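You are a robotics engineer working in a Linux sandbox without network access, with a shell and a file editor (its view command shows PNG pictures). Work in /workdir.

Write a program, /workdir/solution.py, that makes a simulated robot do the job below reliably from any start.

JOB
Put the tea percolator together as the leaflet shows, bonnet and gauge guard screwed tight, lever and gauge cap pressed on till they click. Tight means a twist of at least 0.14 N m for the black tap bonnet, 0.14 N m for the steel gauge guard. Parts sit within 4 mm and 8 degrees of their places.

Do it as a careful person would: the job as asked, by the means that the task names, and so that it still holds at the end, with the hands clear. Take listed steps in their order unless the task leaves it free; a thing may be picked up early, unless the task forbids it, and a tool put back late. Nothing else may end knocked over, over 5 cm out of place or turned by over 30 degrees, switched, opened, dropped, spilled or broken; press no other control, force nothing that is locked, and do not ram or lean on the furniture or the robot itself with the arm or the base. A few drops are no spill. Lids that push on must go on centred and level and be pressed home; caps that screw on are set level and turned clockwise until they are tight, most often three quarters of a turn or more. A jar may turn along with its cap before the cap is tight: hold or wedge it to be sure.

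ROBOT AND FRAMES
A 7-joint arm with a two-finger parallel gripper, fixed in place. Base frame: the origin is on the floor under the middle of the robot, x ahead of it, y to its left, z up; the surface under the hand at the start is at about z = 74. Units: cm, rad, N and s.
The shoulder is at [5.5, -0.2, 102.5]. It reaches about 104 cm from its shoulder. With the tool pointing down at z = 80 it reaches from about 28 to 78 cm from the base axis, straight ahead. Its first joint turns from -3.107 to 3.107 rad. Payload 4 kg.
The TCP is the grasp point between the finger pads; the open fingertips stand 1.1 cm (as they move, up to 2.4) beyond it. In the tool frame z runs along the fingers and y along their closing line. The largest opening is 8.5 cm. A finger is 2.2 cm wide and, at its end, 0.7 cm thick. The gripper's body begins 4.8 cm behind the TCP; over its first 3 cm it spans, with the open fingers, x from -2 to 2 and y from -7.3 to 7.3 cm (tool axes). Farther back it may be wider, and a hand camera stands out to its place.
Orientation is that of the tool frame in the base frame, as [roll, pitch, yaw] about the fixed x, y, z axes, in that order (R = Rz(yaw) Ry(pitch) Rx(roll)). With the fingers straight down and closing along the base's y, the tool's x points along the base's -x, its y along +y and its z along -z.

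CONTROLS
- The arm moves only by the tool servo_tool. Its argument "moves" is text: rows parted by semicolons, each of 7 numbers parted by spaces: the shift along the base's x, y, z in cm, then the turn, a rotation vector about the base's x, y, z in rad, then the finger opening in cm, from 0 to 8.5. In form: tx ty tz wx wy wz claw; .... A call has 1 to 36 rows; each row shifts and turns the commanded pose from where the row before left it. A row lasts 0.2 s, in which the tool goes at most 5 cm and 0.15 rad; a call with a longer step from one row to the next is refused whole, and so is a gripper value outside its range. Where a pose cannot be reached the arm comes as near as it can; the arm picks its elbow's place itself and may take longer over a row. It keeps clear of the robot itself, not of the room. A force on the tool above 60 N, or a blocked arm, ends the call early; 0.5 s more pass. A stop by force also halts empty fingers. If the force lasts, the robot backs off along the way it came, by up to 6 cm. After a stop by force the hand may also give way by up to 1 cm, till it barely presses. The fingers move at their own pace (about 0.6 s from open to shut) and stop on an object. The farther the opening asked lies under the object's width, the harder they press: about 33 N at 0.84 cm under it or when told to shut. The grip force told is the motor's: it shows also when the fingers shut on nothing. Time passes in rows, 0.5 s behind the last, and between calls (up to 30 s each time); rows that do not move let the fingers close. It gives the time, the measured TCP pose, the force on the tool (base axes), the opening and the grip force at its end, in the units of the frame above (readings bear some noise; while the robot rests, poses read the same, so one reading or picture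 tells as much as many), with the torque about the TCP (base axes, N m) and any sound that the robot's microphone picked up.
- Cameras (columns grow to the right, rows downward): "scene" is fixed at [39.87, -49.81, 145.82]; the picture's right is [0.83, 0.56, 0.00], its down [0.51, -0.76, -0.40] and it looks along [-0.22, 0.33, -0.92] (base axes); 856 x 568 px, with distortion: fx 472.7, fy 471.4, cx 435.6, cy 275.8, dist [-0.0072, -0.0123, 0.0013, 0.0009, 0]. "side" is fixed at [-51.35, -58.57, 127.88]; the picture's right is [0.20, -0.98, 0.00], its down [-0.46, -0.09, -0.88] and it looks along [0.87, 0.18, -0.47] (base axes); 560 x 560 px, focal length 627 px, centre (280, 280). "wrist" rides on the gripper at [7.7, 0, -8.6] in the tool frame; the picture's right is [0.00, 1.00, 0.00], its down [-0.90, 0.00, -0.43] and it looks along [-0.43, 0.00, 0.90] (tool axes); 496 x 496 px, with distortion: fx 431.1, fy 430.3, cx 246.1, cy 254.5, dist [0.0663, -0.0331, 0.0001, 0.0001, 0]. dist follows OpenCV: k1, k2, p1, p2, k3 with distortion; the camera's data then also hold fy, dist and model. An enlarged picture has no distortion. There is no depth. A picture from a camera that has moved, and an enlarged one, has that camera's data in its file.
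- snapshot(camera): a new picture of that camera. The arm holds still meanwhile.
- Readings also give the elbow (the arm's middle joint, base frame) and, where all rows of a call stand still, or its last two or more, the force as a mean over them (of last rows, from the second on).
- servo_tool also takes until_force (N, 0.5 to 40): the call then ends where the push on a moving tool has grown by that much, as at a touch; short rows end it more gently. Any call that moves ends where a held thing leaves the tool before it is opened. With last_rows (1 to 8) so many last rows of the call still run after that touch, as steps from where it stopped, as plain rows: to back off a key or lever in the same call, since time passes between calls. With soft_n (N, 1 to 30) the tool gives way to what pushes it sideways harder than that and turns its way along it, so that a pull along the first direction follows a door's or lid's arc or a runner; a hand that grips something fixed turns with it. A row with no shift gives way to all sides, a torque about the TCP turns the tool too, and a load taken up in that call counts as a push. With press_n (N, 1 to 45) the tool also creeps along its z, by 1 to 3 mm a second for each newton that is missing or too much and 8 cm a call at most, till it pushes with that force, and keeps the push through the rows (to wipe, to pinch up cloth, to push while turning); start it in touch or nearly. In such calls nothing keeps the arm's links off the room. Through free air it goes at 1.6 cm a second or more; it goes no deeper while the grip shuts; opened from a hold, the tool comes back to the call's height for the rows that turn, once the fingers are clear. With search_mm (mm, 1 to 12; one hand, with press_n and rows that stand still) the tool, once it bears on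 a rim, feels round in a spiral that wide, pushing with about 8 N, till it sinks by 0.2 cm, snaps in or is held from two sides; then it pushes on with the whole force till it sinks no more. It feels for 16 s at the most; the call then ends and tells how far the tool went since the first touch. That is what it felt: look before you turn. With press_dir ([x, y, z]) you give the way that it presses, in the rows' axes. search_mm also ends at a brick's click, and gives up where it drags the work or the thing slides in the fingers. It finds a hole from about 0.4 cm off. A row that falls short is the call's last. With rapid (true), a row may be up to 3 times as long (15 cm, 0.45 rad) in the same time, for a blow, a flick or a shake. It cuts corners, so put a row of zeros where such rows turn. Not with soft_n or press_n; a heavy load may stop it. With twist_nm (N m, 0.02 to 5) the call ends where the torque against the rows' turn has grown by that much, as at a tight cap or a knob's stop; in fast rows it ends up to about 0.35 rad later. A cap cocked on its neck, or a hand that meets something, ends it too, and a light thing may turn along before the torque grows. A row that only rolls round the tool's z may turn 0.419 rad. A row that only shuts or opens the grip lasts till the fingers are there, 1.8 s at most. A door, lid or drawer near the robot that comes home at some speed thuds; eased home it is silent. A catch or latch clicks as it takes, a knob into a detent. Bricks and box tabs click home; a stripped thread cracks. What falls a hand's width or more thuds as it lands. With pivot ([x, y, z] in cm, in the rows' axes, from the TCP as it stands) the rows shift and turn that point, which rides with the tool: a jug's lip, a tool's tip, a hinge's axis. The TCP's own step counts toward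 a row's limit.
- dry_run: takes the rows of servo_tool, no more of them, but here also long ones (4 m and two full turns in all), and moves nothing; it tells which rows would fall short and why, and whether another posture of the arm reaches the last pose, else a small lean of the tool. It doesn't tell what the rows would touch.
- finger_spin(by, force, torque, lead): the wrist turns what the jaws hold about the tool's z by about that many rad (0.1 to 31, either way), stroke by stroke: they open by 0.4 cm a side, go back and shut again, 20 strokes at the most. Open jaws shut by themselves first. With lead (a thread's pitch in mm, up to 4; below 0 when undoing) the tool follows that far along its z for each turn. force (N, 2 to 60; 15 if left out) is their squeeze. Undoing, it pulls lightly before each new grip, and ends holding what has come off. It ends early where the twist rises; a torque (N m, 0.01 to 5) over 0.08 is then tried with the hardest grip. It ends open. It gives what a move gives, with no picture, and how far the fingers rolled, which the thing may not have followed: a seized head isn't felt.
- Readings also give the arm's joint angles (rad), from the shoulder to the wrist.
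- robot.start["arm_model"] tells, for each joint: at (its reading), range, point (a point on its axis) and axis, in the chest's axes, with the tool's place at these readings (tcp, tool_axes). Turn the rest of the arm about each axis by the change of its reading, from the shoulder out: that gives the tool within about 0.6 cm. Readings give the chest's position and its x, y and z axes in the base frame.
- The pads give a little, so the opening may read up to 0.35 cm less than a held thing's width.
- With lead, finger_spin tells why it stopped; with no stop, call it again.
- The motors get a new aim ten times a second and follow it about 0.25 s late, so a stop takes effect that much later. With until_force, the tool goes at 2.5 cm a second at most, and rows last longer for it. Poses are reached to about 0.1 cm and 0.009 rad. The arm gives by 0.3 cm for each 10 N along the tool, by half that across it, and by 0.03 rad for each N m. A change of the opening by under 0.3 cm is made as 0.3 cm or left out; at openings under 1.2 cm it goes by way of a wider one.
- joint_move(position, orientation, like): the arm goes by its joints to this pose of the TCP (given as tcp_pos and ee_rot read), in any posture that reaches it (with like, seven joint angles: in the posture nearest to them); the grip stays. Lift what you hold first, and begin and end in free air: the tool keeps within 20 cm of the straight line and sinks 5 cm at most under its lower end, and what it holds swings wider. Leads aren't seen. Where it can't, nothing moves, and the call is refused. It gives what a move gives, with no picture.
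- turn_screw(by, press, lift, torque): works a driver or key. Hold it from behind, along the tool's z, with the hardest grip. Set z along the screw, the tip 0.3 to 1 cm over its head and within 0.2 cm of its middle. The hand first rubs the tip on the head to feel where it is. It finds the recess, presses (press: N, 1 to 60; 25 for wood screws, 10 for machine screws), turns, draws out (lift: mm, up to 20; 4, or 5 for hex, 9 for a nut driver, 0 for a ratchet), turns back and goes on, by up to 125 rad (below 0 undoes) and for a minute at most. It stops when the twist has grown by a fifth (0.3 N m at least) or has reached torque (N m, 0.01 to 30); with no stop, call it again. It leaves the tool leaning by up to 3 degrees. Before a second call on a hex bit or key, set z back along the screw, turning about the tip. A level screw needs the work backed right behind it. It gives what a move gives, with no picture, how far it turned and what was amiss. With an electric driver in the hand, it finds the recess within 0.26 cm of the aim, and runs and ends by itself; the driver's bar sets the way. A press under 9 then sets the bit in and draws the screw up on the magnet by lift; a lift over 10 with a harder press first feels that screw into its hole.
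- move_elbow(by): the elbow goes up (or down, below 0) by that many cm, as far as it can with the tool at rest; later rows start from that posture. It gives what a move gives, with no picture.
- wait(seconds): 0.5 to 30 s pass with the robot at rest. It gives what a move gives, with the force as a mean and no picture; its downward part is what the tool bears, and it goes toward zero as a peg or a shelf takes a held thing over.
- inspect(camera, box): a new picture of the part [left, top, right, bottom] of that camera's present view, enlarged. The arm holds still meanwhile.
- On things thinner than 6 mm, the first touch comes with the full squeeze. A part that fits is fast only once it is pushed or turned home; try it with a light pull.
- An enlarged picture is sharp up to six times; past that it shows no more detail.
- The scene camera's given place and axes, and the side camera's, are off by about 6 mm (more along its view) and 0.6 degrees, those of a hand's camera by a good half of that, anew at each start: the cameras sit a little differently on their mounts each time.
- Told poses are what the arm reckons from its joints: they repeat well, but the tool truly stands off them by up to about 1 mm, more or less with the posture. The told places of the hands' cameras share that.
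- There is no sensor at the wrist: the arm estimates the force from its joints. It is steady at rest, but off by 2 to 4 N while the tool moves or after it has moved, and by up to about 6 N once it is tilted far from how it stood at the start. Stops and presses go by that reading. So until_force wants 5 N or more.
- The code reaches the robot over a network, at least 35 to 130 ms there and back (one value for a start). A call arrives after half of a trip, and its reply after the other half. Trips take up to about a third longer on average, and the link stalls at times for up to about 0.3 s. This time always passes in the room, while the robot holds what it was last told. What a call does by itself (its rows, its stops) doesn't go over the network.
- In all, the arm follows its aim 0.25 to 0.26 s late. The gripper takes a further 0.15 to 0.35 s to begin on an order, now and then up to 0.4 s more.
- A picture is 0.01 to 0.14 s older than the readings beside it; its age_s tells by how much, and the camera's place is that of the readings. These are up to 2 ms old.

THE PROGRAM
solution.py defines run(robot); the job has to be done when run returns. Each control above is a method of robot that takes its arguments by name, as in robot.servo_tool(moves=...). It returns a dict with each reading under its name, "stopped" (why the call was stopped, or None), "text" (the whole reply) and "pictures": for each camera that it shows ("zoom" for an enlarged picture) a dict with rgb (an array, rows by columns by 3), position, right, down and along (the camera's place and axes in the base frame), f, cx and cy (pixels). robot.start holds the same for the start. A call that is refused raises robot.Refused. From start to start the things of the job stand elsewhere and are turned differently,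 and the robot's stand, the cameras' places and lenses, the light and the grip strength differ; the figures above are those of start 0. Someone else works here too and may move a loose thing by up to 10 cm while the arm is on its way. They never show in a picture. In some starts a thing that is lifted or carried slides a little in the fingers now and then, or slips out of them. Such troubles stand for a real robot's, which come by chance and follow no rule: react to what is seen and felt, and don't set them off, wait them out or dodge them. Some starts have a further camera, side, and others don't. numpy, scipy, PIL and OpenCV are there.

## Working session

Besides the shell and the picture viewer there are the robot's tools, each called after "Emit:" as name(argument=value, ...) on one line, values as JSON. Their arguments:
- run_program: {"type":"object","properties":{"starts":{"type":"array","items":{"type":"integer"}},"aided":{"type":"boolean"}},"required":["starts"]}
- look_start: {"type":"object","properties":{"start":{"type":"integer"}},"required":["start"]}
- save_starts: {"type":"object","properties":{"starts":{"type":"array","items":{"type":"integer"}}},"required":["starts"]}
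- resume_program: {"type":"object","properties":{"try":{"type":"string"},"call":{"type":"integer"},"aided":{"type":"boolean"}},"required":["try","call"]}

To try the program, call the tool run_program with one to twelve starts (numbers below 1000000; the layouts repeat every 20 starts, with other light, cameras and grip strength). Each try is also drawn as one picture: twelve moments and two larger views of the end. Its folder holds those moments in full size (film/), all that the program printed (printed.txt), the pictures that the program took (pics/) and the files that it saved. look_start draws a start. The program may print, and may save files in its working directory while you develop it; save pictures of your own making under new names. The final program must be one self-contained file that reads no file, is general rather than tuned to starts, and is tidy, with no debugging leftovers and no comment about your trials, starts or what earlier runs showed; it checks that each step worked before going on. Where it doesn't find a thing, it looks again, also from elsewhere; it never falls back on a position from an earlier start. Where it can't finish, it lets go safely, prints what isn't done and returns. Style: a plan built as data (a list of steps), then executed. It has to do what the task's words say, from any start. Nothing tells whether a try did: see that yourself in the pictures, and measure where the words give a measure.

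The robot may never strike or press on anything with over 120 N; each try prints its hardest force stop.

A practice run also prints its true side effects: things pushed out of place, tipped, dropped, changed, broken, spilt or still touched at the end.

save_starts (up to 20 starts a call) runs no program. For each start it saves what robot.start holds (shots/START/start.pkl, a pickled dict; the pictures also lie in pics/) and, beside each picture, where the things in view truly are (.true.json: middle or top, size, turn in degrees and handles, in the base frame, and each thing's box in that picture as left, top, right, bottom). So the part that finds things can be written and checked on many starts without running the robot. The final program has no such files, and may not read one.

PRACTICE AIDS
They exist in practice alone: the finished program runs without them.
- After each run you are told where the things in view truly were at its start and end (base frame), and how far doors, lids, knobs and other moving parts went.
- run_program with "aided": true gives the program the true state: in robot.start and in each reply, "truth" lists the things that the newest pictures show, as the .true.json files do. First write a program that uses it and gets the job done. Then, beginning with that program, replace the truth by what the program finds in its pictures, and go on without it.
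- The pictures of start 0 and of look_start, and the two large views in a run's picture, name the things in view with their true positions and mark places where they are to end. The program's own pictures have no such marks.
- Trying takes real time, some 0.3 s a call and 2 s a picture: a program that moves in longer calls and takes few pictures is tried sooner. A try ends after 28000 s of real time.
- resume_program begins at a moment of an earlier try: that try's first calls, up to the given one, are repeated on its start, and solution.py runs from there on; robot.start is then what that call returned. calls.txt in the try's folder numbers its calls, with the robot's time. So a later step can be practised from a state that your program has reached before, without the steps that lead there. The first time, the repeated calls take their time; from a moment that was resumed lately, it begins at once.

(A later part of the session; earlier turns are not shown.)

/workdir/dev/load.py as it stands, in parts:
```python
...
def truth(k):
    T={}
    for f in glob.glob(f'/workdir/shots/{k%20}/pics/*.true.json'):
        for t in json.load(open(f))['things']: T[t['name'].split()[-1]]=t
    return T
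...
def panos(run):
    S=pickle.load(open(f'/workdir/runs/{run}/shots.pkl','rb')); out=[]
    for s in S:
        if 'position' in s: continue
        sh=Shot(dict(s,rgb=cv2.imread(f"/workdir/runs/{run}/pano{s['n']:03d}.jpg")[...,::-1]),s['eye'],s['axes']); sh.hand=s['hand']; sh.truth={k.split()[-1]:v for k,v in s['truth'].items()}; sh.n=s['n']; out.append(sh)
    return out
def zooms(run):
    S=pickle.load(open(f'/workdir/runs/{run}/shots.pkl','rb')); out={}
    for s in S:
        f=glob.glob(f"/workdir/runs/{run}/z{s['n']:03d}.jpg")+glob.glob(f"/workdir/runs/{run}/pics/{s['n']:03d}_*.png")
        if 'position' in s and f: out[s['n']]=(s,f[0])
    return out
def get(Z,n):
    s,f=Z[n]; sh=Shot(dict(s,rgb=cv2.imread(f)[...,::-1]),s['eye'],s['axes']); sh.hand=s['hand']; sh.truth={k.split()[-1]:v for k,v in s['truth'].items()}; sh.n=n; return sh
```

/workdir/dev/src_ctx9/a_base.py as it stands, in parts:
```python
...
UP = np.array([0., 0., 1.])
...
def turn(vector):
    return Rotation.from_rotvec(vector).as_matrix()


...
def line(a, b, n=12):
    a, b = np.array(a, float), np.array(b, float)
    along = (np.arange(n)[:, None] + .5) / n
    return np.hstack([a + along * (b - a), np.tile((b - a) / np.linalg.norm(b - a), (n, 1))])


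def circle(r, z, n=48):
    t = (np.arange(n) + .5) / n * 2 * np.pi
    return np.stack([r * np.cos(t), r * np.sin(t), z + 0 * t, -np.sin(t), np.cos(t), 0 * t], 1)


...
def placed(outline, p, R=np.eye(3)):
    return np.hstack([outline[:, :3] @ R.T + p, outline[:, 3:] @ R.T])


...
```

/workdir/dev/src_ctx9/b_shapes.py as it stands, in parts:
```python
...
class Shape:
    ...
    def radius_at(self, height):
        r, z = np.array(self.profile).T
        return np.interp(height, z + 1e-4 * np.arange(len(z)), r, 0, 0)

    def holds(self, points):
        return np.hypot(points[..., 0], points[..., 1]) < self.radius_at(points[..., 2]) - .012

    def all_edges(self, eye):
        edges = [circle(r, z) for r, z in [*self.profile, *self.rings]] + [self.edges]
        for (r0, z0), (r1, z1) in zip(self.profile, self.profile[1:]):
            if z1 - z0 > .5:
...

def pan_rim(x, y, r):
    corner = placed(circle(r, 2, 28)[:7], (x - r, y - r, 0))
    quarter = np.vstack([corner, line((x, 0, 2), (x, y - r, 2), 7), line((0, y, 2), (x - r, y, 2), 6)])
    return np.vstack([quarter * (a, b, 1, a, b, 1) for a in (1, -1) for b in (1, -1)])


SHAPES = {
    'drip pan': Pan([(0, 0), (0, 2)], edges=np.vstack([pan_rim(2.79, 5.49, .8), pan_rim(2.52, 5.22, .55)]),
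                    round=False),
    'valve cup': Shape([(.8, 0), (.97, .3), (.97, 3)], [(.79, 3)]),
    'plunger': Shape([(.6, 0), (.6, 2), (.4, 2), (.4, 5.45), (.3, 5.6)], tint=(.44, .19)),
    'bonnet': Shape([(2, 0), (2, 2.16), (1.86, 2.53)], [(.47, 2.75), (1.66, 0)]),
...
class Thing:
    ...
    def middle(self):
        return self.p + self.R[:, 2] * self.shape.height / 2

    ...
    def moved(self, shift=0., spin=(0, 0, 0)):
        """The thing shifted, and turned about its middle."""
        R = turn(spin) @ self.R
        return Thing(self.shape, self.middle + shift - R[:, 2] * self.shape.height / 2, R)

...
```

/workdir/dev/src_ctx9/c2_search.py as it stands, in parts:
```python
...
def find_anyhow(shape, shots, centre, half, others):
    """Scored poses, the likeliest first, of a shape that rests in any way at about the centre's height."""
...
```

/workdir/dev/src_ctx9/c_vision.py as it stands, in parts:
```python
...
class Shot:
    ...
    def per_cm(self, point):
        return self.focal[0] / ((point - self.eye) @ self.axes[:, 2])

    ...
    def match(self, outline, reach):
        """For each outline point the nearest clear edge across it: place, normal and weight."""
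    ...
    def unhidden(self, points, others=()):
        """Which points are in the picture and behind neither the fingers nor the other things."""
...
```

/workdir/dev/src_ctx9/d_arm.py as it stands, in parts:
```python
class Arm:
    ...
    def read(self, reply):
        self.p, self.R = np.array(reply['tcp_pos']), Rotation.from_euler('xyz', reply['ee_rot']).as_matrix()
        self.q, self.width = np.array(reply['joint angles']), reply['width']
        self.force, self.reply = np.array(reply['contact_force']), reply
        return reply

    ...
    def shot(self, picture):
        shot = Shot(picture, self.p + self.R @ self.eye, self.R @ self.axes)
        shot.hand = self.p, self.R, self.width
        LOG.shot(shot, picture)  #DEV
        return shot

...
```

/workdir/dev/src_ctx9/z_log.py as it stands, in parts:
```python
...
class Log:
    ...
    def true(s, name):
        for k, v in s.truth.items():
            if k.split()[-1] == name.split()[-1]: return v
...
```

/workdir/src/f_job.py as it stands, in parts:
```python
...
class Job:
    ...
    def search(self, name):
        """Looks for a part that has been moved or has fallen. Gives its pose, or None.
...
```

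View /tmp/v.png

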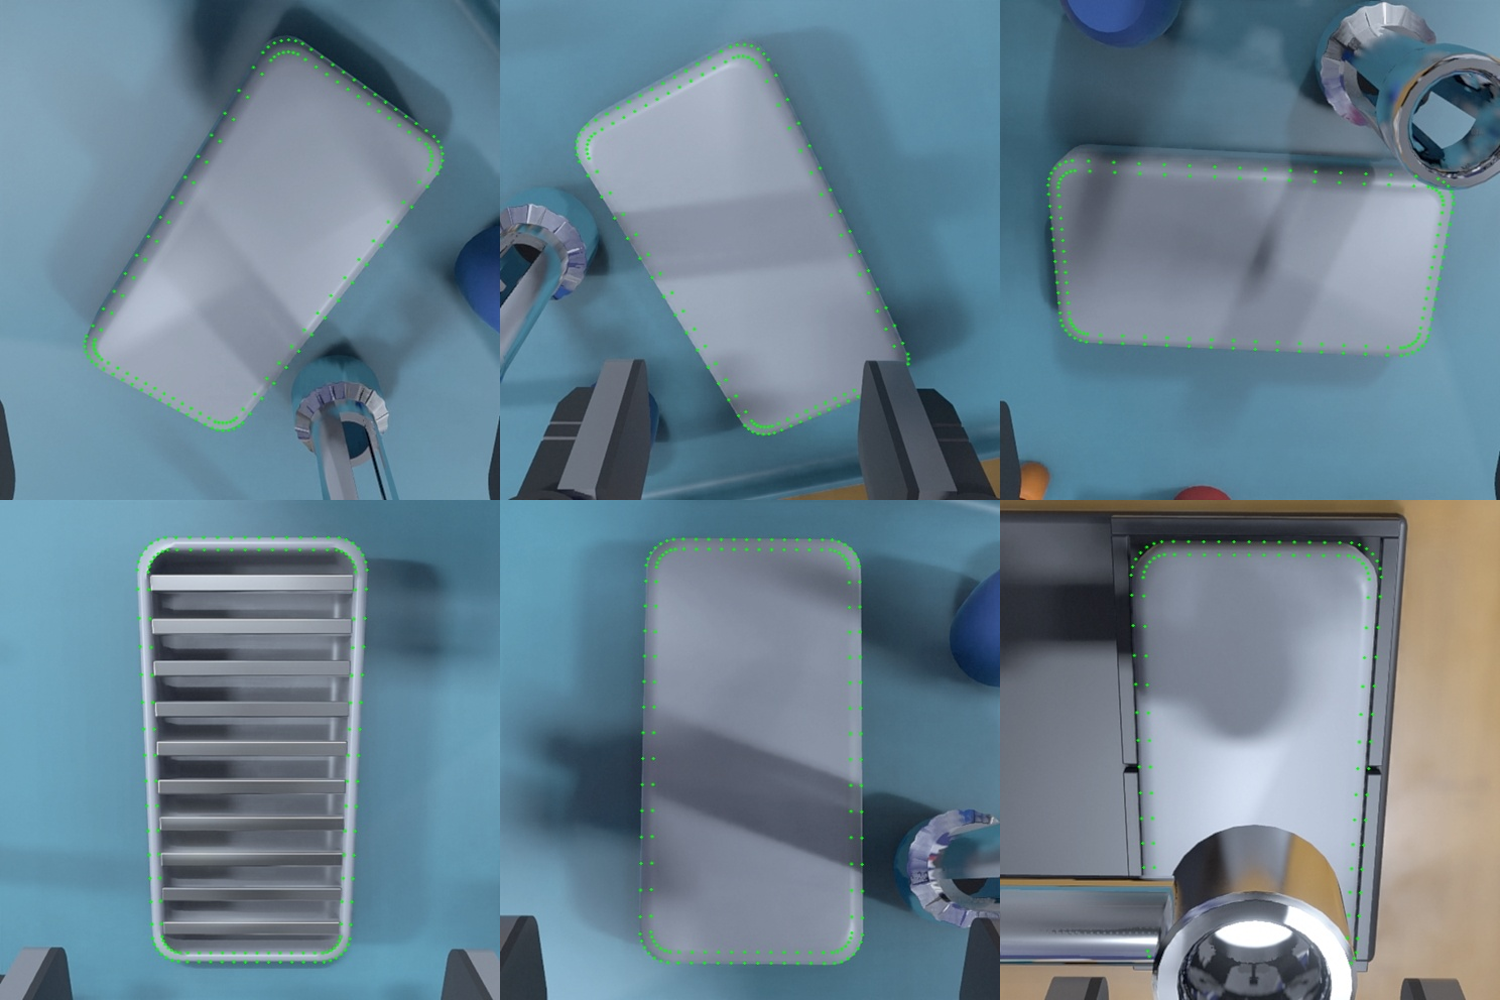

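```bash
cd /workdir; cp -r src dev/src_ctx10; cat src/d_arm.py src/a_base.py; cat src/z_log.py
```

```text
class Arm:
    """The arm with its gripper and its hand camera."""

    def __init__(self, robot):
        self.robot, self.model = robot, robot.start['arm_model']
        self.read(robot.start)
        self.heard = []
        self.aim_p, self.aim_R, self.opening = self.p, self.R, min(self.width, 8.5)
        self.lens = Shot(robot.start['pictures'].get('wrist') or robot.snapshot(camera='wrist')['pictures']['wrist'])
        self.eye, self.axes = np.array([7.69, 0, -8.72]), self.R.T @ self.lens.axes
        self.base = np.array(robot.start['chest position']) + self.model['point'][0]

    def read(self, reply):
        self.p, self.R = np.array(reply['tcp_pos']), Rotation.from_euler('xyz', reply['ee_rot']).as_matrix()
        self.q, self.width = np.array(reply['joint angles']), reply['width']
        self.force, self.reply = np.array(reply['contact_force']), reply
        return reply

    def rebase(self):
        self.aim_p, self.aim_R = self.p, self.R

    def send(self, rows, **options):
        for first in range(0, len(rows), 36):
            part = np.round(rows[first:first + 36], 4)
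            text = '; '.join(' '.join(f'{value:.4f}' for value in row) for row in part)
            try:
                reply = self.read(self.robot.servo_tool(moves=text, **options))
            except self.robot.Refused as why:
                raise Trouble(f'a move is refused: {why}') from why
            for row in part:
                self.aim_p, self.aim_R = self.aim_p + row[:3], turn(row[3:6]) @ self.aim_R
            LOG.call('servo', self, options, len(part))  #DEV
            self.heard += [row for row in reply['text'].split('\n') if row.startswith('heard')]
            short = 'out of reach' in reply['text']
            if reply['stopped'] or short or 'press_n' in options:
                self.rebase()
            if reply['stopped'] or short:
                break
        return reply

    def move(self, p=None, R=None, opening=None, step=4., swing=.14, rest=0, **options):
        """A straight move in rows of `step` cm and `swing` rad at most, then `rest` rows at rest."""
        shift = np.zeros(3) if p is None else p - self.aim_p
        spin = np.zeros(3) if R is None else turn_between(self.aim_R, R)
        self.opening = self.opening if opening is None else float(np.clip(opening, 0, 8.5))
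        n = int(max(1, np.ceil(np.linalg.norm(shift) / step), np.ceil(np.linalg.norm(spin) / swing)))
        return self.send([[*shift / n, *spin / n, self.opening]] * n + [[0] * 6 + [self.opening]] * rest, **options)

    def settle(self, p, R):
        """Moves until the readings show the pose."""
        for gain in 1, .7, .5:
            if np.linalg.norm((p - self.p) * (1, 1, .3)) < .07:
                break
            self.move(self.aim_p + gain * (p - self.p), R, rest=1)

    def forward(self, q):
        p, R = np.array(self.model['tcp']), np.array(self.model['tool_axes']).T
        for i in reversed(range(7)):
            Q, point = turn(np.array(self.model['axis'][i]) * (q[i] - self.model['at'][i])), self.model['point'][i]
            p, R = point + Q @ (p - point), Q @ R
        return p + self.robot.start['chest position'], R

    def outward(self, p):
        return heading(p - self.base)

    def usual(self, p, R):
        """Joint angles like those in which the arm takes the pose with its elbow up."""
        azimuth = self.outward(p - 31 * R[:, 2])
        return np.array([azimuth, .3, 0, 1.7, 0, 1.15, wrap(heading(R[:, 0]) - azimuth)])

    def posture(self, p, R, bend=.1):
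        """Joint angles for the pose with the elbow up, or None if it is out of reach."""
        liked = self.usual(p, R)
        low, high = (np.array(self.model['range']) + (.08, -.08)).T

        def misses(q):
            at, axes = self.forward(q)
            return np.r_[at - p, 30 * turn_between(R, axes), (q - liked) * (.05, .005, .05, .005, .025, .005, .005)]

        found = least_squares(misses, np.clip(liked, low + .01, high - .01), bounds=(low, high), max_nfev=30)
        return found.x if np.linalg.norm(found.fun[:6]) < .05 and found.x[3] > bend else None

    def within_reach(self, p, R):
        """The place itself, or one nearer to the robot at which the elbow is still well bent."""
        inward = np.r_[(self.base - p)[:2], 0]
        for share in np.arange(0, .5, .03):
            if self.posture(p + share * inward, R, .55) is not None:
                return p + share * inward
        return p

    def stretch(self, p, R):
        """The share of the arm's length that the pose takes."""
        shoulder, elbow, wrist = np.array(self.model['point'])[[1, 3, 5]]
        away = p - np.linalg.norm(wrist - self.model['tcp']) * R[:, 2] - shoulder - self.robot.start['chest position']
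        return np.linalg.norm(away) / (np.linalg.norm(elbow - shoulder) + np.linalg.norm(wrist - elbow))

    def winding(self, p, R):
        """How far the hand is turned against the arm."""
        return wrap(heading(np.cross(R[:, 1], -UP)) - self.outward(p))

    def swing(self, p, R):
        """Goes round the base to a pose, never winding the wrist past its half turn."""
        start, level = self.aim_p, (1, 1, 0)
        sweep = wrap(self.outward(p) - self.outward(start))
        spin = sweep + self.winding(p, R) - self.winding(start, self.aim_R)
        tilt, end = turn_between(self.aim_R, turn(-spin * UP) @ R), turn(-sweep * UP) @ (p - self.base)
        way = abs(sweep) * max(np.linalg.norm(end * level), np.linalg.norm((start - self.base) * level))
        way += np.linalg.norm(self.base + end - start)
        n = int(max(way / 4.5, (abs(spin) + np.linalg.norm(tilt)) / .145)) + 1
        poses = [(self.base + turn(t * sweep * UP) @ ((1 - t) * (start - self.base) + t * end),
                  turn(t * spin * UP) @ turn(t * tilt) @ self.aim_R) for t in np.linspace(0, 1, n + 1)]
        return self.send([[*(b - a), *turn_between(A, B), self.opening] for (a, A), (b, B) in zip(poses, poses[1:])])

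    def jump(self, p, R):
        """Goes by the joints into the usual posture, and gives whether it could. The tool may sink by 5 cm."""
        q, angles = self.usual(p, R), Rotation.from_matrix(R).as_euler('xyz')
        try:
            self.read(self.robot.joint_move(position=p.tolist(), orientation=angles.tolist(), like=q.tolist()))
        except self.robot.Refused:
            LOG.say('JUMP refused')  #DEV
            return False
        self.rebase()
        LOG.call('jump', self, {}, 0)  #DEV
        return True

    def at(self, p, R):
        return np.linalg.norm(self.p - p) < .6 and np.linalg.norm(turn_between(self.R, R)) < .05

    def shot(self, picture):
        shot = Shot(picture, self.p + self.R @ self.eye, self.R @ self.axes)
        shot.hand = self.p, self.R, self.width
        LOG.shot(shot, picture)  #DEV
        return shot

    def snapshot(self):
        return self.shot(self.robot.snapshot(camera='wrist')['pictures']['wrist'])

    def zoom(self, points, margin=0.):
        """An enlarged picture round the points, with `margin` cm to spare."""
        lens, points = self.lens, np.atleast_2d(points)
        lens.eye, lens.axes = self.p + self.R @ self.eye, self.R @ self.axes
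        uv, size = lens.pixels(points), np.array(lens.rgb.shape[1::-1])
        half = np.clip(np.ptp(uv, axis=0).max() / 2 + margin * lens.per_cm(points.mean(0)), 42, size.min() / 2)
        middle = np.clip((uv.min(0) + uv.max(0)) / 2, half, size - half)
        box = np.r_[middle - half, middle + half].astype(int).tolist()
        return self.shot(self.robot.inspect(camera='wrist', box=box)['pictures']['zoom'])

    def panorama(self):
        """The whole view at twice the detail, pieced together from four enlarged pictures."""
        size, focal = 2 * self.lens.rgb.shape[0], 2 * self.lens.focal[0]
        eye, axes = self.p + self.R @ self.eye, self.R @ self.axes
        v, u = np.mgrid[1.5:size:4, 1.5:size:4] - (size - 1) / 2
        points = eye + np.stack([u, v, focal + 0 * u], -1) @ axes.T
        rgb, total = 0, 1e-6
        for left, top in (0, 0), (0, .46), (.46, 0), (.46, .46):
            box = (np.array([left, top, left + .54, top + .54]) * size / 2).astype(int).tolist()
            tile = self.shot(self.robot.inspect(camera='wrist', box=box)['pictures']['zoom'])
            uv = cv2.resize(tile.pixels(points).astype(np.float32), (size, size))
            weight = np.clip(np.minimum(uv, np.array(tile.rgb.shape[1::-1]) - 1 - uv).min(-1, keepdims=True), 1e-3, 60)
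            weight = weight.astype(np.float32)
            rgb, total = rgb + weight * tile.sample(uv), total + weight
        return self.shot(dict(rgb=np.round(rgb / total), f=focal, cx=(size - 1) / 2, cy=(size - 1) / 2))

    def overhead(self, eye):
        """The pose in which the camera looks straight down from `eye`."""
        R = tool(self.outward(eye), np.arcsin(self.axes[0, 2]))
        return eye - R @ self.eye, R

    def calibrate(self):
        """Corrects the camera's mount by the finger pads in its pictures."""
        shots = []
        for width, z in (5, .3), (8.5, -.3):
            self.move(opening=width, rest=5)
            shots += [self.zoom(self.p + self.R @ (1.1, side * (width / 2 + .3), z), 2.5) for side in (1, -1)]

        def pose(x, shot):
            p, R, _ = shot.hand
            return p + R @ x[:3], R @ turn(x[3:])

        def edges(_, shot):
            return pad_edges(shot.hand[2])

        sight = self.eye / np.linalg.norm(self.eye)
        offsets = lattice([sight, (0, 1, 0), np.cross(sight, (0, 1, 0))], (1.5, 1, 1), (.13, .06, .06))
        scores = np.mean([shot.agreement(placed(edges(0, shot), *shot.hand[:2]), offsets @ shot.hand[1].T, .06)
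                          for shot in shots], 0)
        start, spread = [*offsets[scores.argmax()], 0, 0, 0], (.3, .3, .3, .006, .006, .006)
        x, _ = fit(shots, edges, pose, start, spread, (6, 4, 3, 2))
        LOG.say('calib', x, _, scores.max())  #DEV
        LOG.draw(shots, [placed(edges(x, s), *pose(x, s)) for s in shots], 'calib')  #DEV
        if scores.max() > .25:
            self.eye, self.axes = turn(-x[3:]) @ (self.eye - x[:3]), turn(-x[3:]) @ self.axes
        return scores.max() > .25

    def swivel_camera(self, point, shift):
        """Turns the camera's mount about the fingers, so that what it placed at `point` moves by `shift`."""
        arm = (point - self.p) @ self.R
        Q = turn(np.cross(arm, shift @ self.R) / (arm @ arm))
        self.eye, self.axes = Q @ self.eye, Q @ self.axes
"""Puts the tea percolator together in the order of its leaflet. Units: cm, rad, N."""
from copy import copy
from dataclasses import dataclass, field
from functools import cached_property
from itertools import product

import cv2
import numpy as np
from scipy.optimize import least_squares
from scipy.spatial.transform import Rotation

UP = np.array([0., 0., 1.])


class Trouble(Exception):
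    """Something did not go as it should; the step may be tried again."""


class Stuck(Exception):
    """A step cannot be finished."""


def ranked(scored):
    return sorted(scored, key=lambda item: -item[0])


def best(scored):
    return ranked(scored)[0]


def turn(vector):
    return Rotation.from_rotvec(vector).as_matrix()


def turn_between(start, end):
    return Rotation.from_matrix(end @ start.T).as_rotvec()


def wrap(angle):
    return (angle + np.pi) % (2 * np.pi) - np.pi


def heading(vector):
    return np.arctan2(vector[1], vector[0])


def tool(azimuth, lean=0.):
    """Fingers down, the hand camera on the side `azimuth`, the hand leaning to that side."""
    return turn(azimuth * UP) @ turn([0, lean, 0]) @ np.diag([1., -1, -1])


# An outline is an array of edge points, each with the edge's direction.

def line(a, b, n=12):
    a, b = np.array(a, float), np.array(b, float)
    along = (np.arange(n)[:, None] + .5) / n
    return np.hstack([a + along * (b - a), np.tile((b - a) / np.linalg.norm(b - a), (n, 1))])


def circle(r, z, n=48):
    t = (np.arange(n) + .5) / n * 2 * np.pi
    return np.stack([r * np.cos(t), r * np.sin(t), z + 0 * t, -np.sin(t), np.cos(t), 0 * t], 1)


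def polygon(corners, n=12):
    return np.vstack([line(a, b, n) for a, b in zip(corners, corners[1:] + corners[:1])])


def rectangle(x, y, z, n=12):
    return polygon([(x, y, z), (-x, y, z), (-x, -y, z), (x, -y, z)], n)


def placed(outline, p, R=np.eye(3)):
    return np.hstack([outline[:, :3] @ R.T + p, outline[:, 3:] @ R.T])


def sight_lines(points, eye):
    """Points on the way from each point to the eye."""
    ray = eye - points
    ray /= np.linalg.norm(ray, axis=1, keepdims=True)
    return points[:, None] + ray[:, None] * np.geomspace(.06, 16, 48)[:, None]


import pickle, time
np.set_printoptions(suppress=True, linewidth=220, precision=3)
class Log:
    def __init__(s): s.f = None; s.n = 0; s.k = 0; s.truth = {}; s.shots = []; s.t0 = time.time(); s.quiet = False; s.held = None; s.last_stop = ''
    def say(s, *a):
        if s.quiet: return
        if s.f is None: s.f = open('log.txt', 'w')
        print(*[np.round(x, 3) if isinstance(x, (float, np.floating)) else x for x in a], file=s.f, flush=True)
    def call(s, kind, arm, options, n):
        r = arm.reply
        s.q3 = max(getattr(s, 'q3', 0), abs(arm.q[2])); s.jumps = getattr(s, 'jumps', 0) + (kind == 'jump')
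        if r['stopped']: s.last_stop = r['stopped'][:200]
        skip = ('clock','tcp_pos','ee_rot','contact_force','moment','width','gripper_force','joint angles','elbow','chest position','chest axes',"joints allow a turn about the tool's z of")
        extra = [l for l in r['text'].split('\n') if l.split(':')[0] not in skip and l.strip() and l != r['stopped']]
        s.say('  ', '#%d' % s.n, kind, n, options or '', np.round(arm.p, 2), 'err', np.round(arm.p - arm.aim_p, 2), np.round(turn_between(arm.aim_R, arm.R), 3), 'F', r['contact_force'], 'M', r['moment'], 'w', r['width'], r['gripper_force'], 'q', np.round(arm.q, 2), 't', r['clock'], *(['|', str(r['stopped']).split('; the commanded pose')[0], extra] if extra or r['stopped'] else []))
    def shot(s, shot, pic):
        if s.quiet: return
        shot.n = s.n
        cv2.imwrite(('pano%03d.jpg' if 'position' not in pic else 'z%03d.jpg') % s.n, np.clip(shot.rgb, 0, 255).astype(np.uint8)[..., ::-1], [cv2.IMWRITE_JPEG_QUALITY, 95])
        s.shots.append(dict({k: v for k, v in pic.items() if k != 'rgb'}, n=s.n, truth={k: (v.get('centre'), v.get('yaw'), v.get('tilt'), v['n']) for k, v in s.truth.items()}, eye=shot.eye, axes=shot.axes, hand=shot.hand))
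        pickle.dump(s.shots, open('shots.pkl', 'wb'))
    def draw(s, shots, outlines, name):
        if s.quiet: return
        ims = []
        for shot, E in zip(shots, outlines):
            im = (255 * (shot.rgb / 255) ** .7).astype(np.uint8)
            for u in shot.pixels(E[:, :3]):
                if np.abs(u).max() < 5000: cv2.circle(im, tuple(np.round(u * 8).astype(int)), 7, (0, 255, 0), -1, cv2.LINE_AA, 3)
            ims.append(im)
        cv2.imwrite('o%03d_%s.jpg' % (s.n, name.replace(' ', '_')), np.hstack(ims)[..., ::-1])
    def wrap(s, robot):
        log = s
        class Proxy:
            start = robot.start; Refused = robot.Refused
            def __getattr__(self, name):
                def call(**k):
                    r = getattr(robot, name)(**k); log.n += 1; log.note(r); return r
                return call
        s.note(robot.start); return Proxy()
    def note(s, r):
        t = r.get('truth')
        if t:
            if isinstance(t, dict): t = t.get('things', [])
            for th in t:
                old = s.truth.get(th['name'])
                if old and 'tray' not in th['name'] and not (s.held and s.held.split()[-1] == th['name'].split()[-1]) and 'centre' in th and (np.linalg.norm(np.subtract(old['centre'], th['centre'])) > .25 or abs(old.get('tilt', 0) - th.get('tilt', 0)) > 2):
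                    s.say('MOVED', th['name'], old['centre'], old.get('yaw'), old.get('tilt'), '#%d' % old['n'], '->', th['centre'], th.get('yaw'), th.get('tilt'), '#%d' % s.n)
                s.truth[th['name']] = dict(th, n=s.n)
    def true(s, name):
        for k, v in s.truth.items():
            if k.split()[-1] == name.split()[-1]: return v
    def error(s, name, thing):
        t = s.true(name)
        return t and thing and 'err %s tilt %s' % (np.round(thing.middle - t['centre'], 2), t['tilt'])
    def site(s, along):
        t = s.true('percolator')
        if t: return np.array(t['centre'][:2]) + (along - 6.75) * turn(np.radians(t['yaw'] + 270) * UP)[:2, 0]
    def held_at(s, shot, name, held):
        s.shots[-1]['held'] = (name, held.p, held.R); pickle.dump(s.shots, open('shots.pkl', 'wb'))
    def final(s, job):
        job.robot.snapshot(camera='scene'); job.arm.snapshot()
        t = s.true('percolator')
        out = ''
        if t:
            R = turn(np.radians(t['yaw'] + 270) * UP); p = np.r_[t['centre'][:2], 74] - 6.75 * R[:, 0]
            for i, step in enumerate(PLAN):
                u = s.true(step.part)
                if not u: continue
                d = (np.r_[u['centre'][:2], u['foot_top_z'][0]] - p) @ R - ((TAP, GAUGE, POT)[(i > 4) + (i > 8)], 0, step.seat)
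                yaw = 0 if SHAPES[step.part].round else (u['yaw'] - t['yaw'] + 90) % 180 - 90
                if np.linalg.norm(d) > .25 or u['tilt'] > 3 or abs(yaw) > 3: out += '%s %s tilt %s yaw %s age %d; ' % (step.part, np.round(d, 2), u['tilt'], yaw, s.n - u['n'])
        print('real', round(time.time() - s.t0), 'calls', s.n, 'q3 %.2f' % s.q3, 'jumps', s.jumps, out[:120])
LOG = Log()
```

```bash
cd /workdir/runs; grep -h -E "^(ip pan|basket|cover|lid) f " */printed.txt | cut -c1-90 | sort | head -60; grep -h -E "INDUCED (drip|basket|cover|lid)" */printed.txt | wc -l; sed -n 48,58p 053_start249/calls.txt | cut -c1-200
```

```text
basket f 0.5 h 13 went [0. 0.] z 2.4 tilt 0 age 0 ['heard: thud']
basket f 0.8 h 22 went [-0.  0.] z 2.4 tilt 0 age 0 ['heard: thud']
basket f 0.9 h 24 went [-0.  0.] z 2.4 tilt 0 age 0 ['heard: thud']
basket f 0.9 h 25 went [0. 0.] z 2.4 tilt 0 age 0 ['heard: thud']
cover f 0.5 h 16 went [0. 0.] z 1.7 tilt 0 age 0 ['heard: thud']
cover f 0.7 h 20 went [0. 0.] z 1.7 tilt 0 age 0 ['heard: thud']
cover f 0.8 h 22 went [0. 0.] z 1.7 tilt 0 age 0 ['heard: thud']
cover f 0.9 h 24 went [ 0. -0.] z 1.7 tilt 0 age 0 ['heard: thud']
ip pan f 0.4 h 13 went [ 0. -1.] z 1.4 tilt 0 age 0 []
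ip pan f 0.7 h 19 went [1. 1.] z 1.4 tilt 0 age 0 []
ip pan f 0.7 h 20 went [ 0. -1.] z 1.4 tilt 0 age 0 []
ip pan f 1.0 h 19 went [-1. -1.] z 1.4 tilt 0 age 0 []
lid f 0.4 h 12 went [-33.  26.] z -71.6 tilt 0 age 0 ['heard: thud, thud']
lid f 0.7 h 16 went [ 0. -0.] z 2.8 tilt 0 age 0 []
lid f 0.8 h 21 went [ 0. -0.] z 2.8 tilt 0 age 0 ['heard: thud']
lid f 0.9 h 23 went [ 0. -0.] z 2.8 tilt 0 age 0 ['heard: thud']
2
48 79.0 s servo_tool
49 79.1 s inspect
50 82.3 s servo_tool
51 82.4 s inspect
52 84.4 s servo_tool
53 86.1 s servo_tool
54 88.2 s servo_tool
55 89.5 s servo_tool
56 91.5 s servo_tool
57 92.3 s servo_tool
58 92.4 s snapshot
```

```bash
cd /workdir; ls dev; ls /tmp/*.py | head -80; python3 - <<'E'
import pickle
s=pickle.load(open('runs/053_start249/shots.pkl','rb'))
print(s[30].keys()); print(s[30]['truth'])
E
python3 - <<'E'
import json
t=json.load(open('/workdir/shots/1/pics/000_scene.true.json')) if __import__('os').path.exists('/workdir/shots/1/pics/000_scene.true.json') else None
print(t if not t else [ (x['name'],x.get('centre'),x.get('size')) for x in (t['things'] if isinstance(t,dict) else t)])
E
```

```text
__pycache__
arm1.py
f_job_v1.py
f_job_v2.py
f_job_v3.py
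f_job_v4.py
fin.py
final_v1.py
fit0.py
g1.py
h1.py
h2.py
h3.py
h4.py
k1.py
k2.py
l1.py
l2.py
lib0.py
load.py
m1.py
mod.py
mont.py
mount1.npy
mount17.npy
mount3.npy
padfit.npy
r1.py
r2.py
r3.py
src_ctx10
src_ctx6
src_ctx8
src_ctx9
t1.py
t10.py
t2.py
t3.py
t4.py
t5.py
t6.py
t7.py
t8.py
t9.py
u1.py
u2.py
u3.py
u4.py
v1.py
v2.py
v3.py
v4.py
v5.py
v6.py
vis.py
/tmp/a.py
/tmp/fin.py
/tmp/lv.py
/tmp/p1.py
/tmp/p2.py
/tmp/p3.py
/tmp/q.py
/tmp/stats.py
dict_keys(['position', 'right', 'down', 'along', 'f', 'cx', 'cy', 'age_s', 'n', 'truth', 'eye', 'axes', 'hand'])
{'tea percolator': ([30.7, -32.1, 85.2], -135.0, 0, 49), 'white valve cup': ([28.8, -55.2, 75.9], -132.0, 0, 49), 'brass plunger': ([9.4, -39.4, 77.2], -132.0, 0, 49), 'orange gauge seal': ([15.1, -70.2, 75.2], -132.0, 0, 49), 'clear gauge tube': ([5.4, -43.8, 78.7], -132.0, 0, 49), 'steel riser stem': ([-1.7, -52.3, 80.8], -132.0, 0, 49), 'steel tea basket': ([68.1, -13.0, 76.4], -84.0, 0, 49), 'steel basket cover': ([57.1, -25.4, 75.7], -135.0, 0, 49), 'percolator lid': ([49.8, -8.0, 76.8], -135.0, 0, 49), 'grey drip pan': ([17.9, -51.6, 75.4], -132.0, 0, 49), 'black tap bonnet': ([23.4, -60.5, 75.8], -132.0, 0, 49), 'red tap lever': ([19.2, -65.5, 77.5], -132.0, 0, 49), 'steel gauge guard': ([7.1, -54.0, 78.9], -132.0, 0, 49), 'blue gauge cap': ([2.6, -59.0, 75.9], -132.0, 0, 49), 'teal parts tray': ([12.8, -54.4, 75.1], -132.0, 0, 49), 'striped towel': ([3.7, -86.0, 75.5], None, None, 49)}
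[('tea percolator', [39.5, 9.0, 85.2], [21.9, 29.3, 22.5]), ('white valve cup', [54.5, -9.0, 75.9], [1.9, 1.9, 3.0]), ('brass plunger', [29.5, -10.0, 77.2], [1.2, 1.2, 5.6]), ('orange gauge seal', [54.2, -29.3, 75.2], [1.2, 1.2, 1.6]), ('clear gauge tube', [29.5, -16.0, 78.7], [1.2, 1.2, 8.6]), ('steel riser stem', [29.8, -27.0, 80.8], [4.8, 4.8, 12.8]), ('steel tea basket', [52.5, 44.0, 76.4], [9.1, 9.1, 4.0]), ('steel basket cover', [52.5, 30.0, 75.7], [9.4, 9.4, 2.6]), ('percolator lid', [35.0, 37.0, 76.8], [15.6, 15.6, 4.9]), ('grey drip pan', [44.0, -13.5, 75.4], [11.0, 5.6, 2.0]), ('black tap bonnet', [54.0, -16.5, 75.8], [4.0, 4.0, 2.8]), ('red tap lever', [54.2, -23.0, 77.5], [2.5, 2.3, 6.2]), ('steel gauge guard', [37.5, -22.5, 78.9], [3.0, 3.0, 9.0]), ('blue gauge cap', [37.5, -29.2, 75.9], [2.8, 2.8, 3.1]), ('teal parts tray', [42.0, 37.0, 74.7], [29.0, 35.0, 1.4])]
```

```bash
cd /workdir; cat dev/load.py dev/mod.py; python3 - <<'E'
import json,glob
t=json.load(open('/workdir/shots/5/pics/000_scene.true.json'))
for x in (t['things'] if isinstance(t,dict) else t):
    if 'tray' in x['name'] or 'pan' in x['name']: print(x)
E
```

```text
import os, json, glob, sys
for f in ('a_base','z_log','b_shapes','c_vision','c2_search','d_arm'):
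    exec(open(f'/workdir/src/{f}.py').read())
LOG.quiet=True
def show(ims, cols=4, name='m'):
    h = max(i.shape[0] for i in ims); w = max(i.shape[1] for i in ims); cols=min(cols,len(ims))
    M = np.zeros((h * ((len(ims) + cols - 1) // cols), w * cols, 3), np.uint8)
    for k, i in enumerate(ims): M[k // cols * h:k // cols * h + i.shape[0], k % cols * w:k % cols * w + i.shape[1]] = i
    cv2.imwrite(f'/workdir/pics/{name}.png', M[..., ::-1])
def draw(shot, E, scale=1, gamma=.7, rad=7):
    im = (255 * (np.clip(shot.rgb,0,255) / 255) ** gamma).astype(np.uint8); im = cv2.resize(im, None, fx=scale, fy=scale, interpolation=cv2.INTER_CUBIC)
    if len(E):
      for u in (shot.pixels(E[:, :3]) + .5) * scale - .5:
        if np.abs(u).max() < 5000: cv2.circle(im, tuple(np.round(u * 8).astype(int)), rad, (0, 255, 0), -1, cv2.LINE_AA, 3)
    return im
def truth(k):
    T={}
    for f in glob.glob(f'/workdir/shots/{k%20}/pics/*.true.json'):
        for t in json.load(open(f))['things']: T[t['name'].split()[-1]]=t
    return T
def true_body(k):
    t=truth(k)['percolator']; R=turn(np.radians(t['yaw']+270)*UP); return Thing(BODY,np.r_[t['centre'][:2],74]-R[:,0]*6.75,R)
def panos(run):
    S=pickle.load(open(f'/workdir/runs/{run}/shots.pkl','rb')); out=[]
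    for s in S:
        if 'position' in s: continue
        sh=Shot(dict(s,rgb=cv2.imread(f"/workdir/runs/{run}/pano{s['n']:03d}.jpg")[...,::-1]),s['eye'],s['axes']); sh.hand=s['hand']; sh.truth={k.split()[-1]:v for k,v in s['truth'].items()}; sh.n=s['n']; out.append(sh)
    return out
def zooms(run):
    S=pickle.load(open(f'/workdir/runs/{run}/shots.pkl','rb')); out={}
    for s in S:
        f=glob.glob(f"/workdir/runs/{run}/z{s['n']:03d}.jpg")+glob.glob(f"/workdir/runs/{run}/pics/{s['n']:03d}_*.png")
        if 'position' in s and f: out[s['n']]=(s,f[0])
    return out
def get(Z,n):
    s,f=Z[n]; sh=Shot(dict(s,rgb=cv2.imread(f)[...,::-1]),s['eye'],s['axes']); sh.hand=s['hand']; sh.truth={k.split()[-1]:v for k,v in s['truth'].items()}; sh.n=n; return sh
def lathe(profile, eye, holes=(), n=48):
    """The edges of a turned shape that show from `eye` (in the shape's own frame)."""
    P = np.array(profile, float); rho, phi = np.hypot(eye[0], eye[1]), np.arctan2(eye[1], eye[0])
    E = [circle(r, z, n) for r, z in P]
    for (r0, z0), (r1, z1) in zip(P, P[1:]):
        if z1 - z0 > .5:
            c = (r0 + (eye[2] - z0) * (r1 - r0) / (z1 - z0)) / max(rho, 1e-6)
            if abs(c) < .98:
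                for a in (phi + np.arccos(c), phi - np.arccos(c)):
                    E.append(line([r0*np.cos(a), r0*np.sin(a), z0], [r1*np.cos(a), r1*np.sin(a), z1], int(min(20, 4 + 4*(z1-z0)))))
    E = np.vstack(E)
    ray = eye - E[:, :3]; ray /= np.linalg.norm(ray, axis=1, keepdims=True)
    Q = E[:, None, :3] + ray[:, None] * np.geomspace(.06, 16, 40)[None, :, None]
    hidden = (np.hypot(Q[..., 0], Q[..., 1]) < np.interp(Q[..., 2], P[:, 1] + 1e-4*np.arange(len(P)), P[:, 0], 0, 0) - .012).any(1)
    return np.vstack([E[~hidden]] + [circle(r, z, n) for r, z in holes])
PROF=dict(
 cup=([(.8,0),(.97,.3),(.97,3)],[(.79,3)]),
 bonnet=([(2,0),(2,2.2),(1.87,2.5)],[(.46,2.8)]),
 seal=([(.48,0),(.61,.15),(.61,1.45),(.48,1.6)],[(.29,1.6)]),
 cap=([(1.4,0),(1.4,1.2),(1.15,2.8),(.9,3.1)],[]),
 stem=([(2.4,0),(2.4,.35),(.5,1.5),(.5,7.4),(1.1,7.4),(1.1,7.6),(.5,7.6),(.5,12.6),(.38,12.8)],[]),
 guard=([(1.5,0),(1.5,1.4),(1.03,1.8),(1.03,8.9),(.95,9)],[(.78,9)]),
 tube=([(.6,1.7),(.6,8.5),(.53,8.6)],[(.38,8.6)]),
 plunger=([(.39,2),(.39,5.45),(.3,5.6)],[]),
 lid=([(7.8,1.0),(1.5,2.8),(1.55,4.6),(1.35,4.9)],[]),
 basket=([(4.55,0),(4.55,4)],[(4.42,4),(.9,4),(.57,4)]),
 cover=([(4.7,0),(4.7,.3),(1.05,.6),(1.05,2.45),(.9,2.6)],[]),
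 lever=([(1.17,0),(.9,2.7)],[]))
{'name': 'grey drip pan', 'centre': [44.4, -23.3, 75.4], 'size': [11.0, 5.6, 2.0], 'yaw': -90.0, 'tilt': 0, 'foot_top_z': [74.4, 76.4], 'box': [533, 333, 600, 392]}
{'name': 'teal parts tray', 'centre': [42.4, -28.8, 75.1], 'size': [29.0, 35.0, 2.2], 'yaw': -90.0, 'tilt': 0, 'foot_top_z': [74.0, 76.2], 'box': [434, 308, 739, 526]}
```

```bash
cd /workdir; python3 - <<'E'
import re
p='src/b_shapes.py'; s=open(p).read()
s=s.replace('''    def holds(self, points):
        return np.hypot(points[..., 0], points[..., 1]) < self.radius_at(points[..., 2]) - .012
''','''    def spine(self):
        """Points along it, a millimetre apart, and half its width at each."""
        heights = np.arange(.05, self.height, .1)
        return np.outer(heights, UP), self.radius_at(heights)

    def holds(self, points):
        return np.hypot(points[..., 0], points[..., 1]) < self.radius_at(points[..., 2]) - .012
''')
s=s.replace('''    def holds(self, points):
        return (np.abs(points - UP) < (2.7, 5.4, .95)).all(-1)

    def outline(self, eye):
        return self.edges
''','''    def spine(self):
        return line((0, -5.5, 1), (0, 5.5, 1), 110)[:, :3], np.full(110, 2.8)

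    def holds(self, points):
        return (np.abs(points - UP) < (2.7, 5.4, .95)).all(-1)

    def outline(self, eye):
        return self.edges if eye[2] > 1 else pan_rim(2.79, 5.49, .35, .8)

    def skin(self):
        return np.vstack([self.edges, pan_rim(2.6, 5.3, 0, .8)])[:, :3]

    def rests(self):
        return [(np.eye(3), 1.), (turn((np.pi, 0, 0)), 1.)]
''')
s=s.replace('''def pan_rim(x, y, r):
    corner = placed(circle(r, 2, 28)[:7], (x - r, y - r, 0))
    quarter = np.vstack([corner, line((x, 0, 2), (x, y - r, 2), 7), line((0, y, 2), (x - r, y, 2), 6)])''','''def pan_rim(x, y, z, r):
    corner = placed(circle(r, z, 28)[:7], (x - r, y - r, 0))
    quarter = np.vstack([corner, line((x, 0, z), (x, y - r, z), 7), line((0, y, z), (x - r, y, z), 6)])''')
s=s.replace("pan_rim(2.79, 5.49, .8), pan_rim(2.52, 5.22, .55)]),\n","pan_rim(2.79, 5.49, 2, .8), pan_rim(2.52, 5.22, 2, .55)]),\n")
open(p,'w').write(s)
E
cat > dev/w1.py <<'E'
exec(open('/workdir/dev/load.py').read())
def slats(thing, shots):
    z = 2 * (thing.tilt < np.pi/2)
    E = placed(np.vstack([line((-1.5, y, z), (1.5, y, z), 3) for y in np.arange(-4, 4.1, .8)]), thing.p, thing.R)
    return [round(float(shot.match(E, .5*shot.per_cm(thing.middle))[2][shot.unhidden(E[:,:3])].mean()),2) for shot in shots]
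def true_pan(sh):
    c,yaw,tilt,_=sh.truth['pan']
    t=Thing(SHAPES['drip pan'],np.array(c)-UP,turn(np.radians(yaw+90)*UP))
    return t.moved(spin=np.pi*t.R[:,0]) if tilt>90 else t
Z=zooms('053_start249')
for ns in (63,67,71),(88,92,96),(144,148,152),(47,),(49,),(109,):
    shots=[get(Z,n) for n in ns]; t=true_pan(shots[0])
    print(ns, t.tilt, slats(t,shots))
    t0=time.time(); f=find_anyhow(t.shape,shots,np.r_[t.middle[:2],t.bottom],t.shape.reach+1.5,[])
    print('   ',[(round(s,2),round(np.degrees(x.tilt)),np.round(x.middle-t.middle,2).tolist()) for s,x in f[:4]],round(time.time()-t0))
for run in sorted(glob.glob('/workdir/runs/05[013]_*')):
    run=os.path.basename(run); P=panos(run); Z=zooms(run)
    n=[int(re.search(r'o(\d+)_',f).group(1)) for f in sorted(glob.glob(f'/workdir/runs/{run}/o*_drip_pan.jpg'))][0]
    sh=get(Z,n); t=true_pan(sh)
    print(run, slats(t,[sh]), [slats(true_pan(p),[p]) for p in P[:6] if p.unhidden(true_pan(p).skin()).mean()>.9], int(sh.rgb.mean()))
E
sed -i '1s/^/import re\n/' dev/w1.py; python3 dev/w1.py
```

```text
(63, 67, 71) 3.141592653589793 [0.42, 0.21, 0.13]
    [(0.77, 179, [-0.02, 0.02, -0.06]), (0.76, 179, [-0.05, 0.03, 0.07]), (0.75, 179, [-0.02, 0.02, -0.02]), (0.54, 2, [0.19, 0.23, -0.09])] 16
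(88, 92, 96) 3.141592653589793 [0.24, 0.26, 0.32]
    [(0.87, 178, [-0.04, 0.06, -0.0]), (0.8, 178, [-0.04, 0.02, 0.02]), (0.79, 178, [-0.04, 0.02, 0.02]), (0.58, 179, [-0.21, -0.25, -0.15])] 14
(144, 148, 152) 3.141592653589793 [0.51, 0.28, 0.26]
    [(0.73, 179, [-0.0, 0.07, 0.09]), (0.72, 179, [-0.0, 0.07, 0.09]), (0.72, 179, [-0.0, 0.06, 0.1]), (0.53, 177, [3.78, 0.02, 0.34])] 14
(47,) 0.0 [0.99]
    [(0.99, 178, [-0.05, 0.04, 0.3]), (0.97, 2, [-0.05, 0.02, -0.14]), (0.86, 179, [-0.56, -0.52, 0.1]), (0.71, 178, [1.92, 2.3, 0.07])] 1
(49,) 0.0 [0.99]
    [(0.98, 180, [-0.01, 0.02, 0.28]), (0.97, 1, [-0.01, 0.03, -0.06]), (0.79, 179, [2.05, 2.35, 0.25]), (0.78, 179, [-1.76, -2.11, -0.53])] 5
(109,) 3.141592653589793 [0.38]
    [(0.96, 180, [-0.03, 0.04, 0.03]), (0.63, 179, [0.83, -3.81, -0.63]), (0.63, 0, [-0.03, 0.04, -0.32]), (0.62, 180, [3.65, 1.08, 0.32])] 5
050_start220 [0.99] [[0.99], [0.98], [0.88], [0.87]] 86
050_start221 [1.0] [[0.99], [0.97], [0.99], [0.99]] 76
050_start222 [0.99] [[0.99], [0.99], [0.92], [0.92]] 97
050_start223 [0.99] [[0.99], [0.98], [0.91], [0.91]] 97
050_start224 [0.99] [[0.99], [0.98], [0.87], [0.89]] 72
050_start225 [0.99] [[0.99], [0.98], [0.91], [0.9]] 97
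050_start226 [0.99] [[0.99], [0.98], [0.92], [0.92]] 90
050_start227 [0.99] [[0.99], [0.97], [0.92], [0.88]] 112
050_start228 [0.99] [[0.99], [0.96], [0.91], [0.87]] 81
050_start229 [0.99] [[0.99], [0.98], [0.91], [0.86]] 85
051_start230 [0.99] [[0.99], [0.97], [0.92], [0.89]] 114
051_start231 [0.99] [[0.99], [0.97], [0.9], [0.86]] 129
051_start232 [0.99] [[0.99], [0.98], [0.92], [0.86]] 123
051_start233 [0.99] [[0.99], [0.98], [0.88], [0.92]] 72
051_start234 [0.99] [[0.99], [0.99], [0.89], [0.88]] 83
051_start235 [0.99] [[0.99], [0.99], [0.91], [0.87]] 117
051_start236 [0.99] [[0.99], [0.98], [0.87], [0.87]] 83
051_start237 [0.99] [[0.99], [0.98], [0.9], [0.91]] 78
051_start238 [0.99] [[0.99], [0.99], [0.88], [0.87]] 86
051_start239 [0.99] [[1.0], [0.99], [0.91], [0.9]] 93
053_start240 [0.99] [[0.99], [0.96], [0.91], [0.9]] 88
053_start241 [0.99] [[0.99], [0.97], [0.9], [0.9]] 76
053_start242 [0.99] [[0.99], [0.97], [0.91], [0.92]] 89
053_start243 [0.99] [[0.99], [0.98], [0.91], [0.89]] 74
053_start244 [0.99] [[0.99], [0.95], [0.91], [0.88]] 88
053_start245 [0.99] [[0.99], [0.98], [0.91], [0.92]] 88
053_start246 [0.99] [[0.99], [0.99], [0.92], [0.85]] 78
053_start247 [0.99] [[0.99], [0.98], [0.93], [0.9]] 98
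053_start248 [0.99] [[0.99], [0.96], [0.93], [0.9]] 86
053_start249 [0.99] [[0.99], [0.97], [0.26], [0.27]] 100
```

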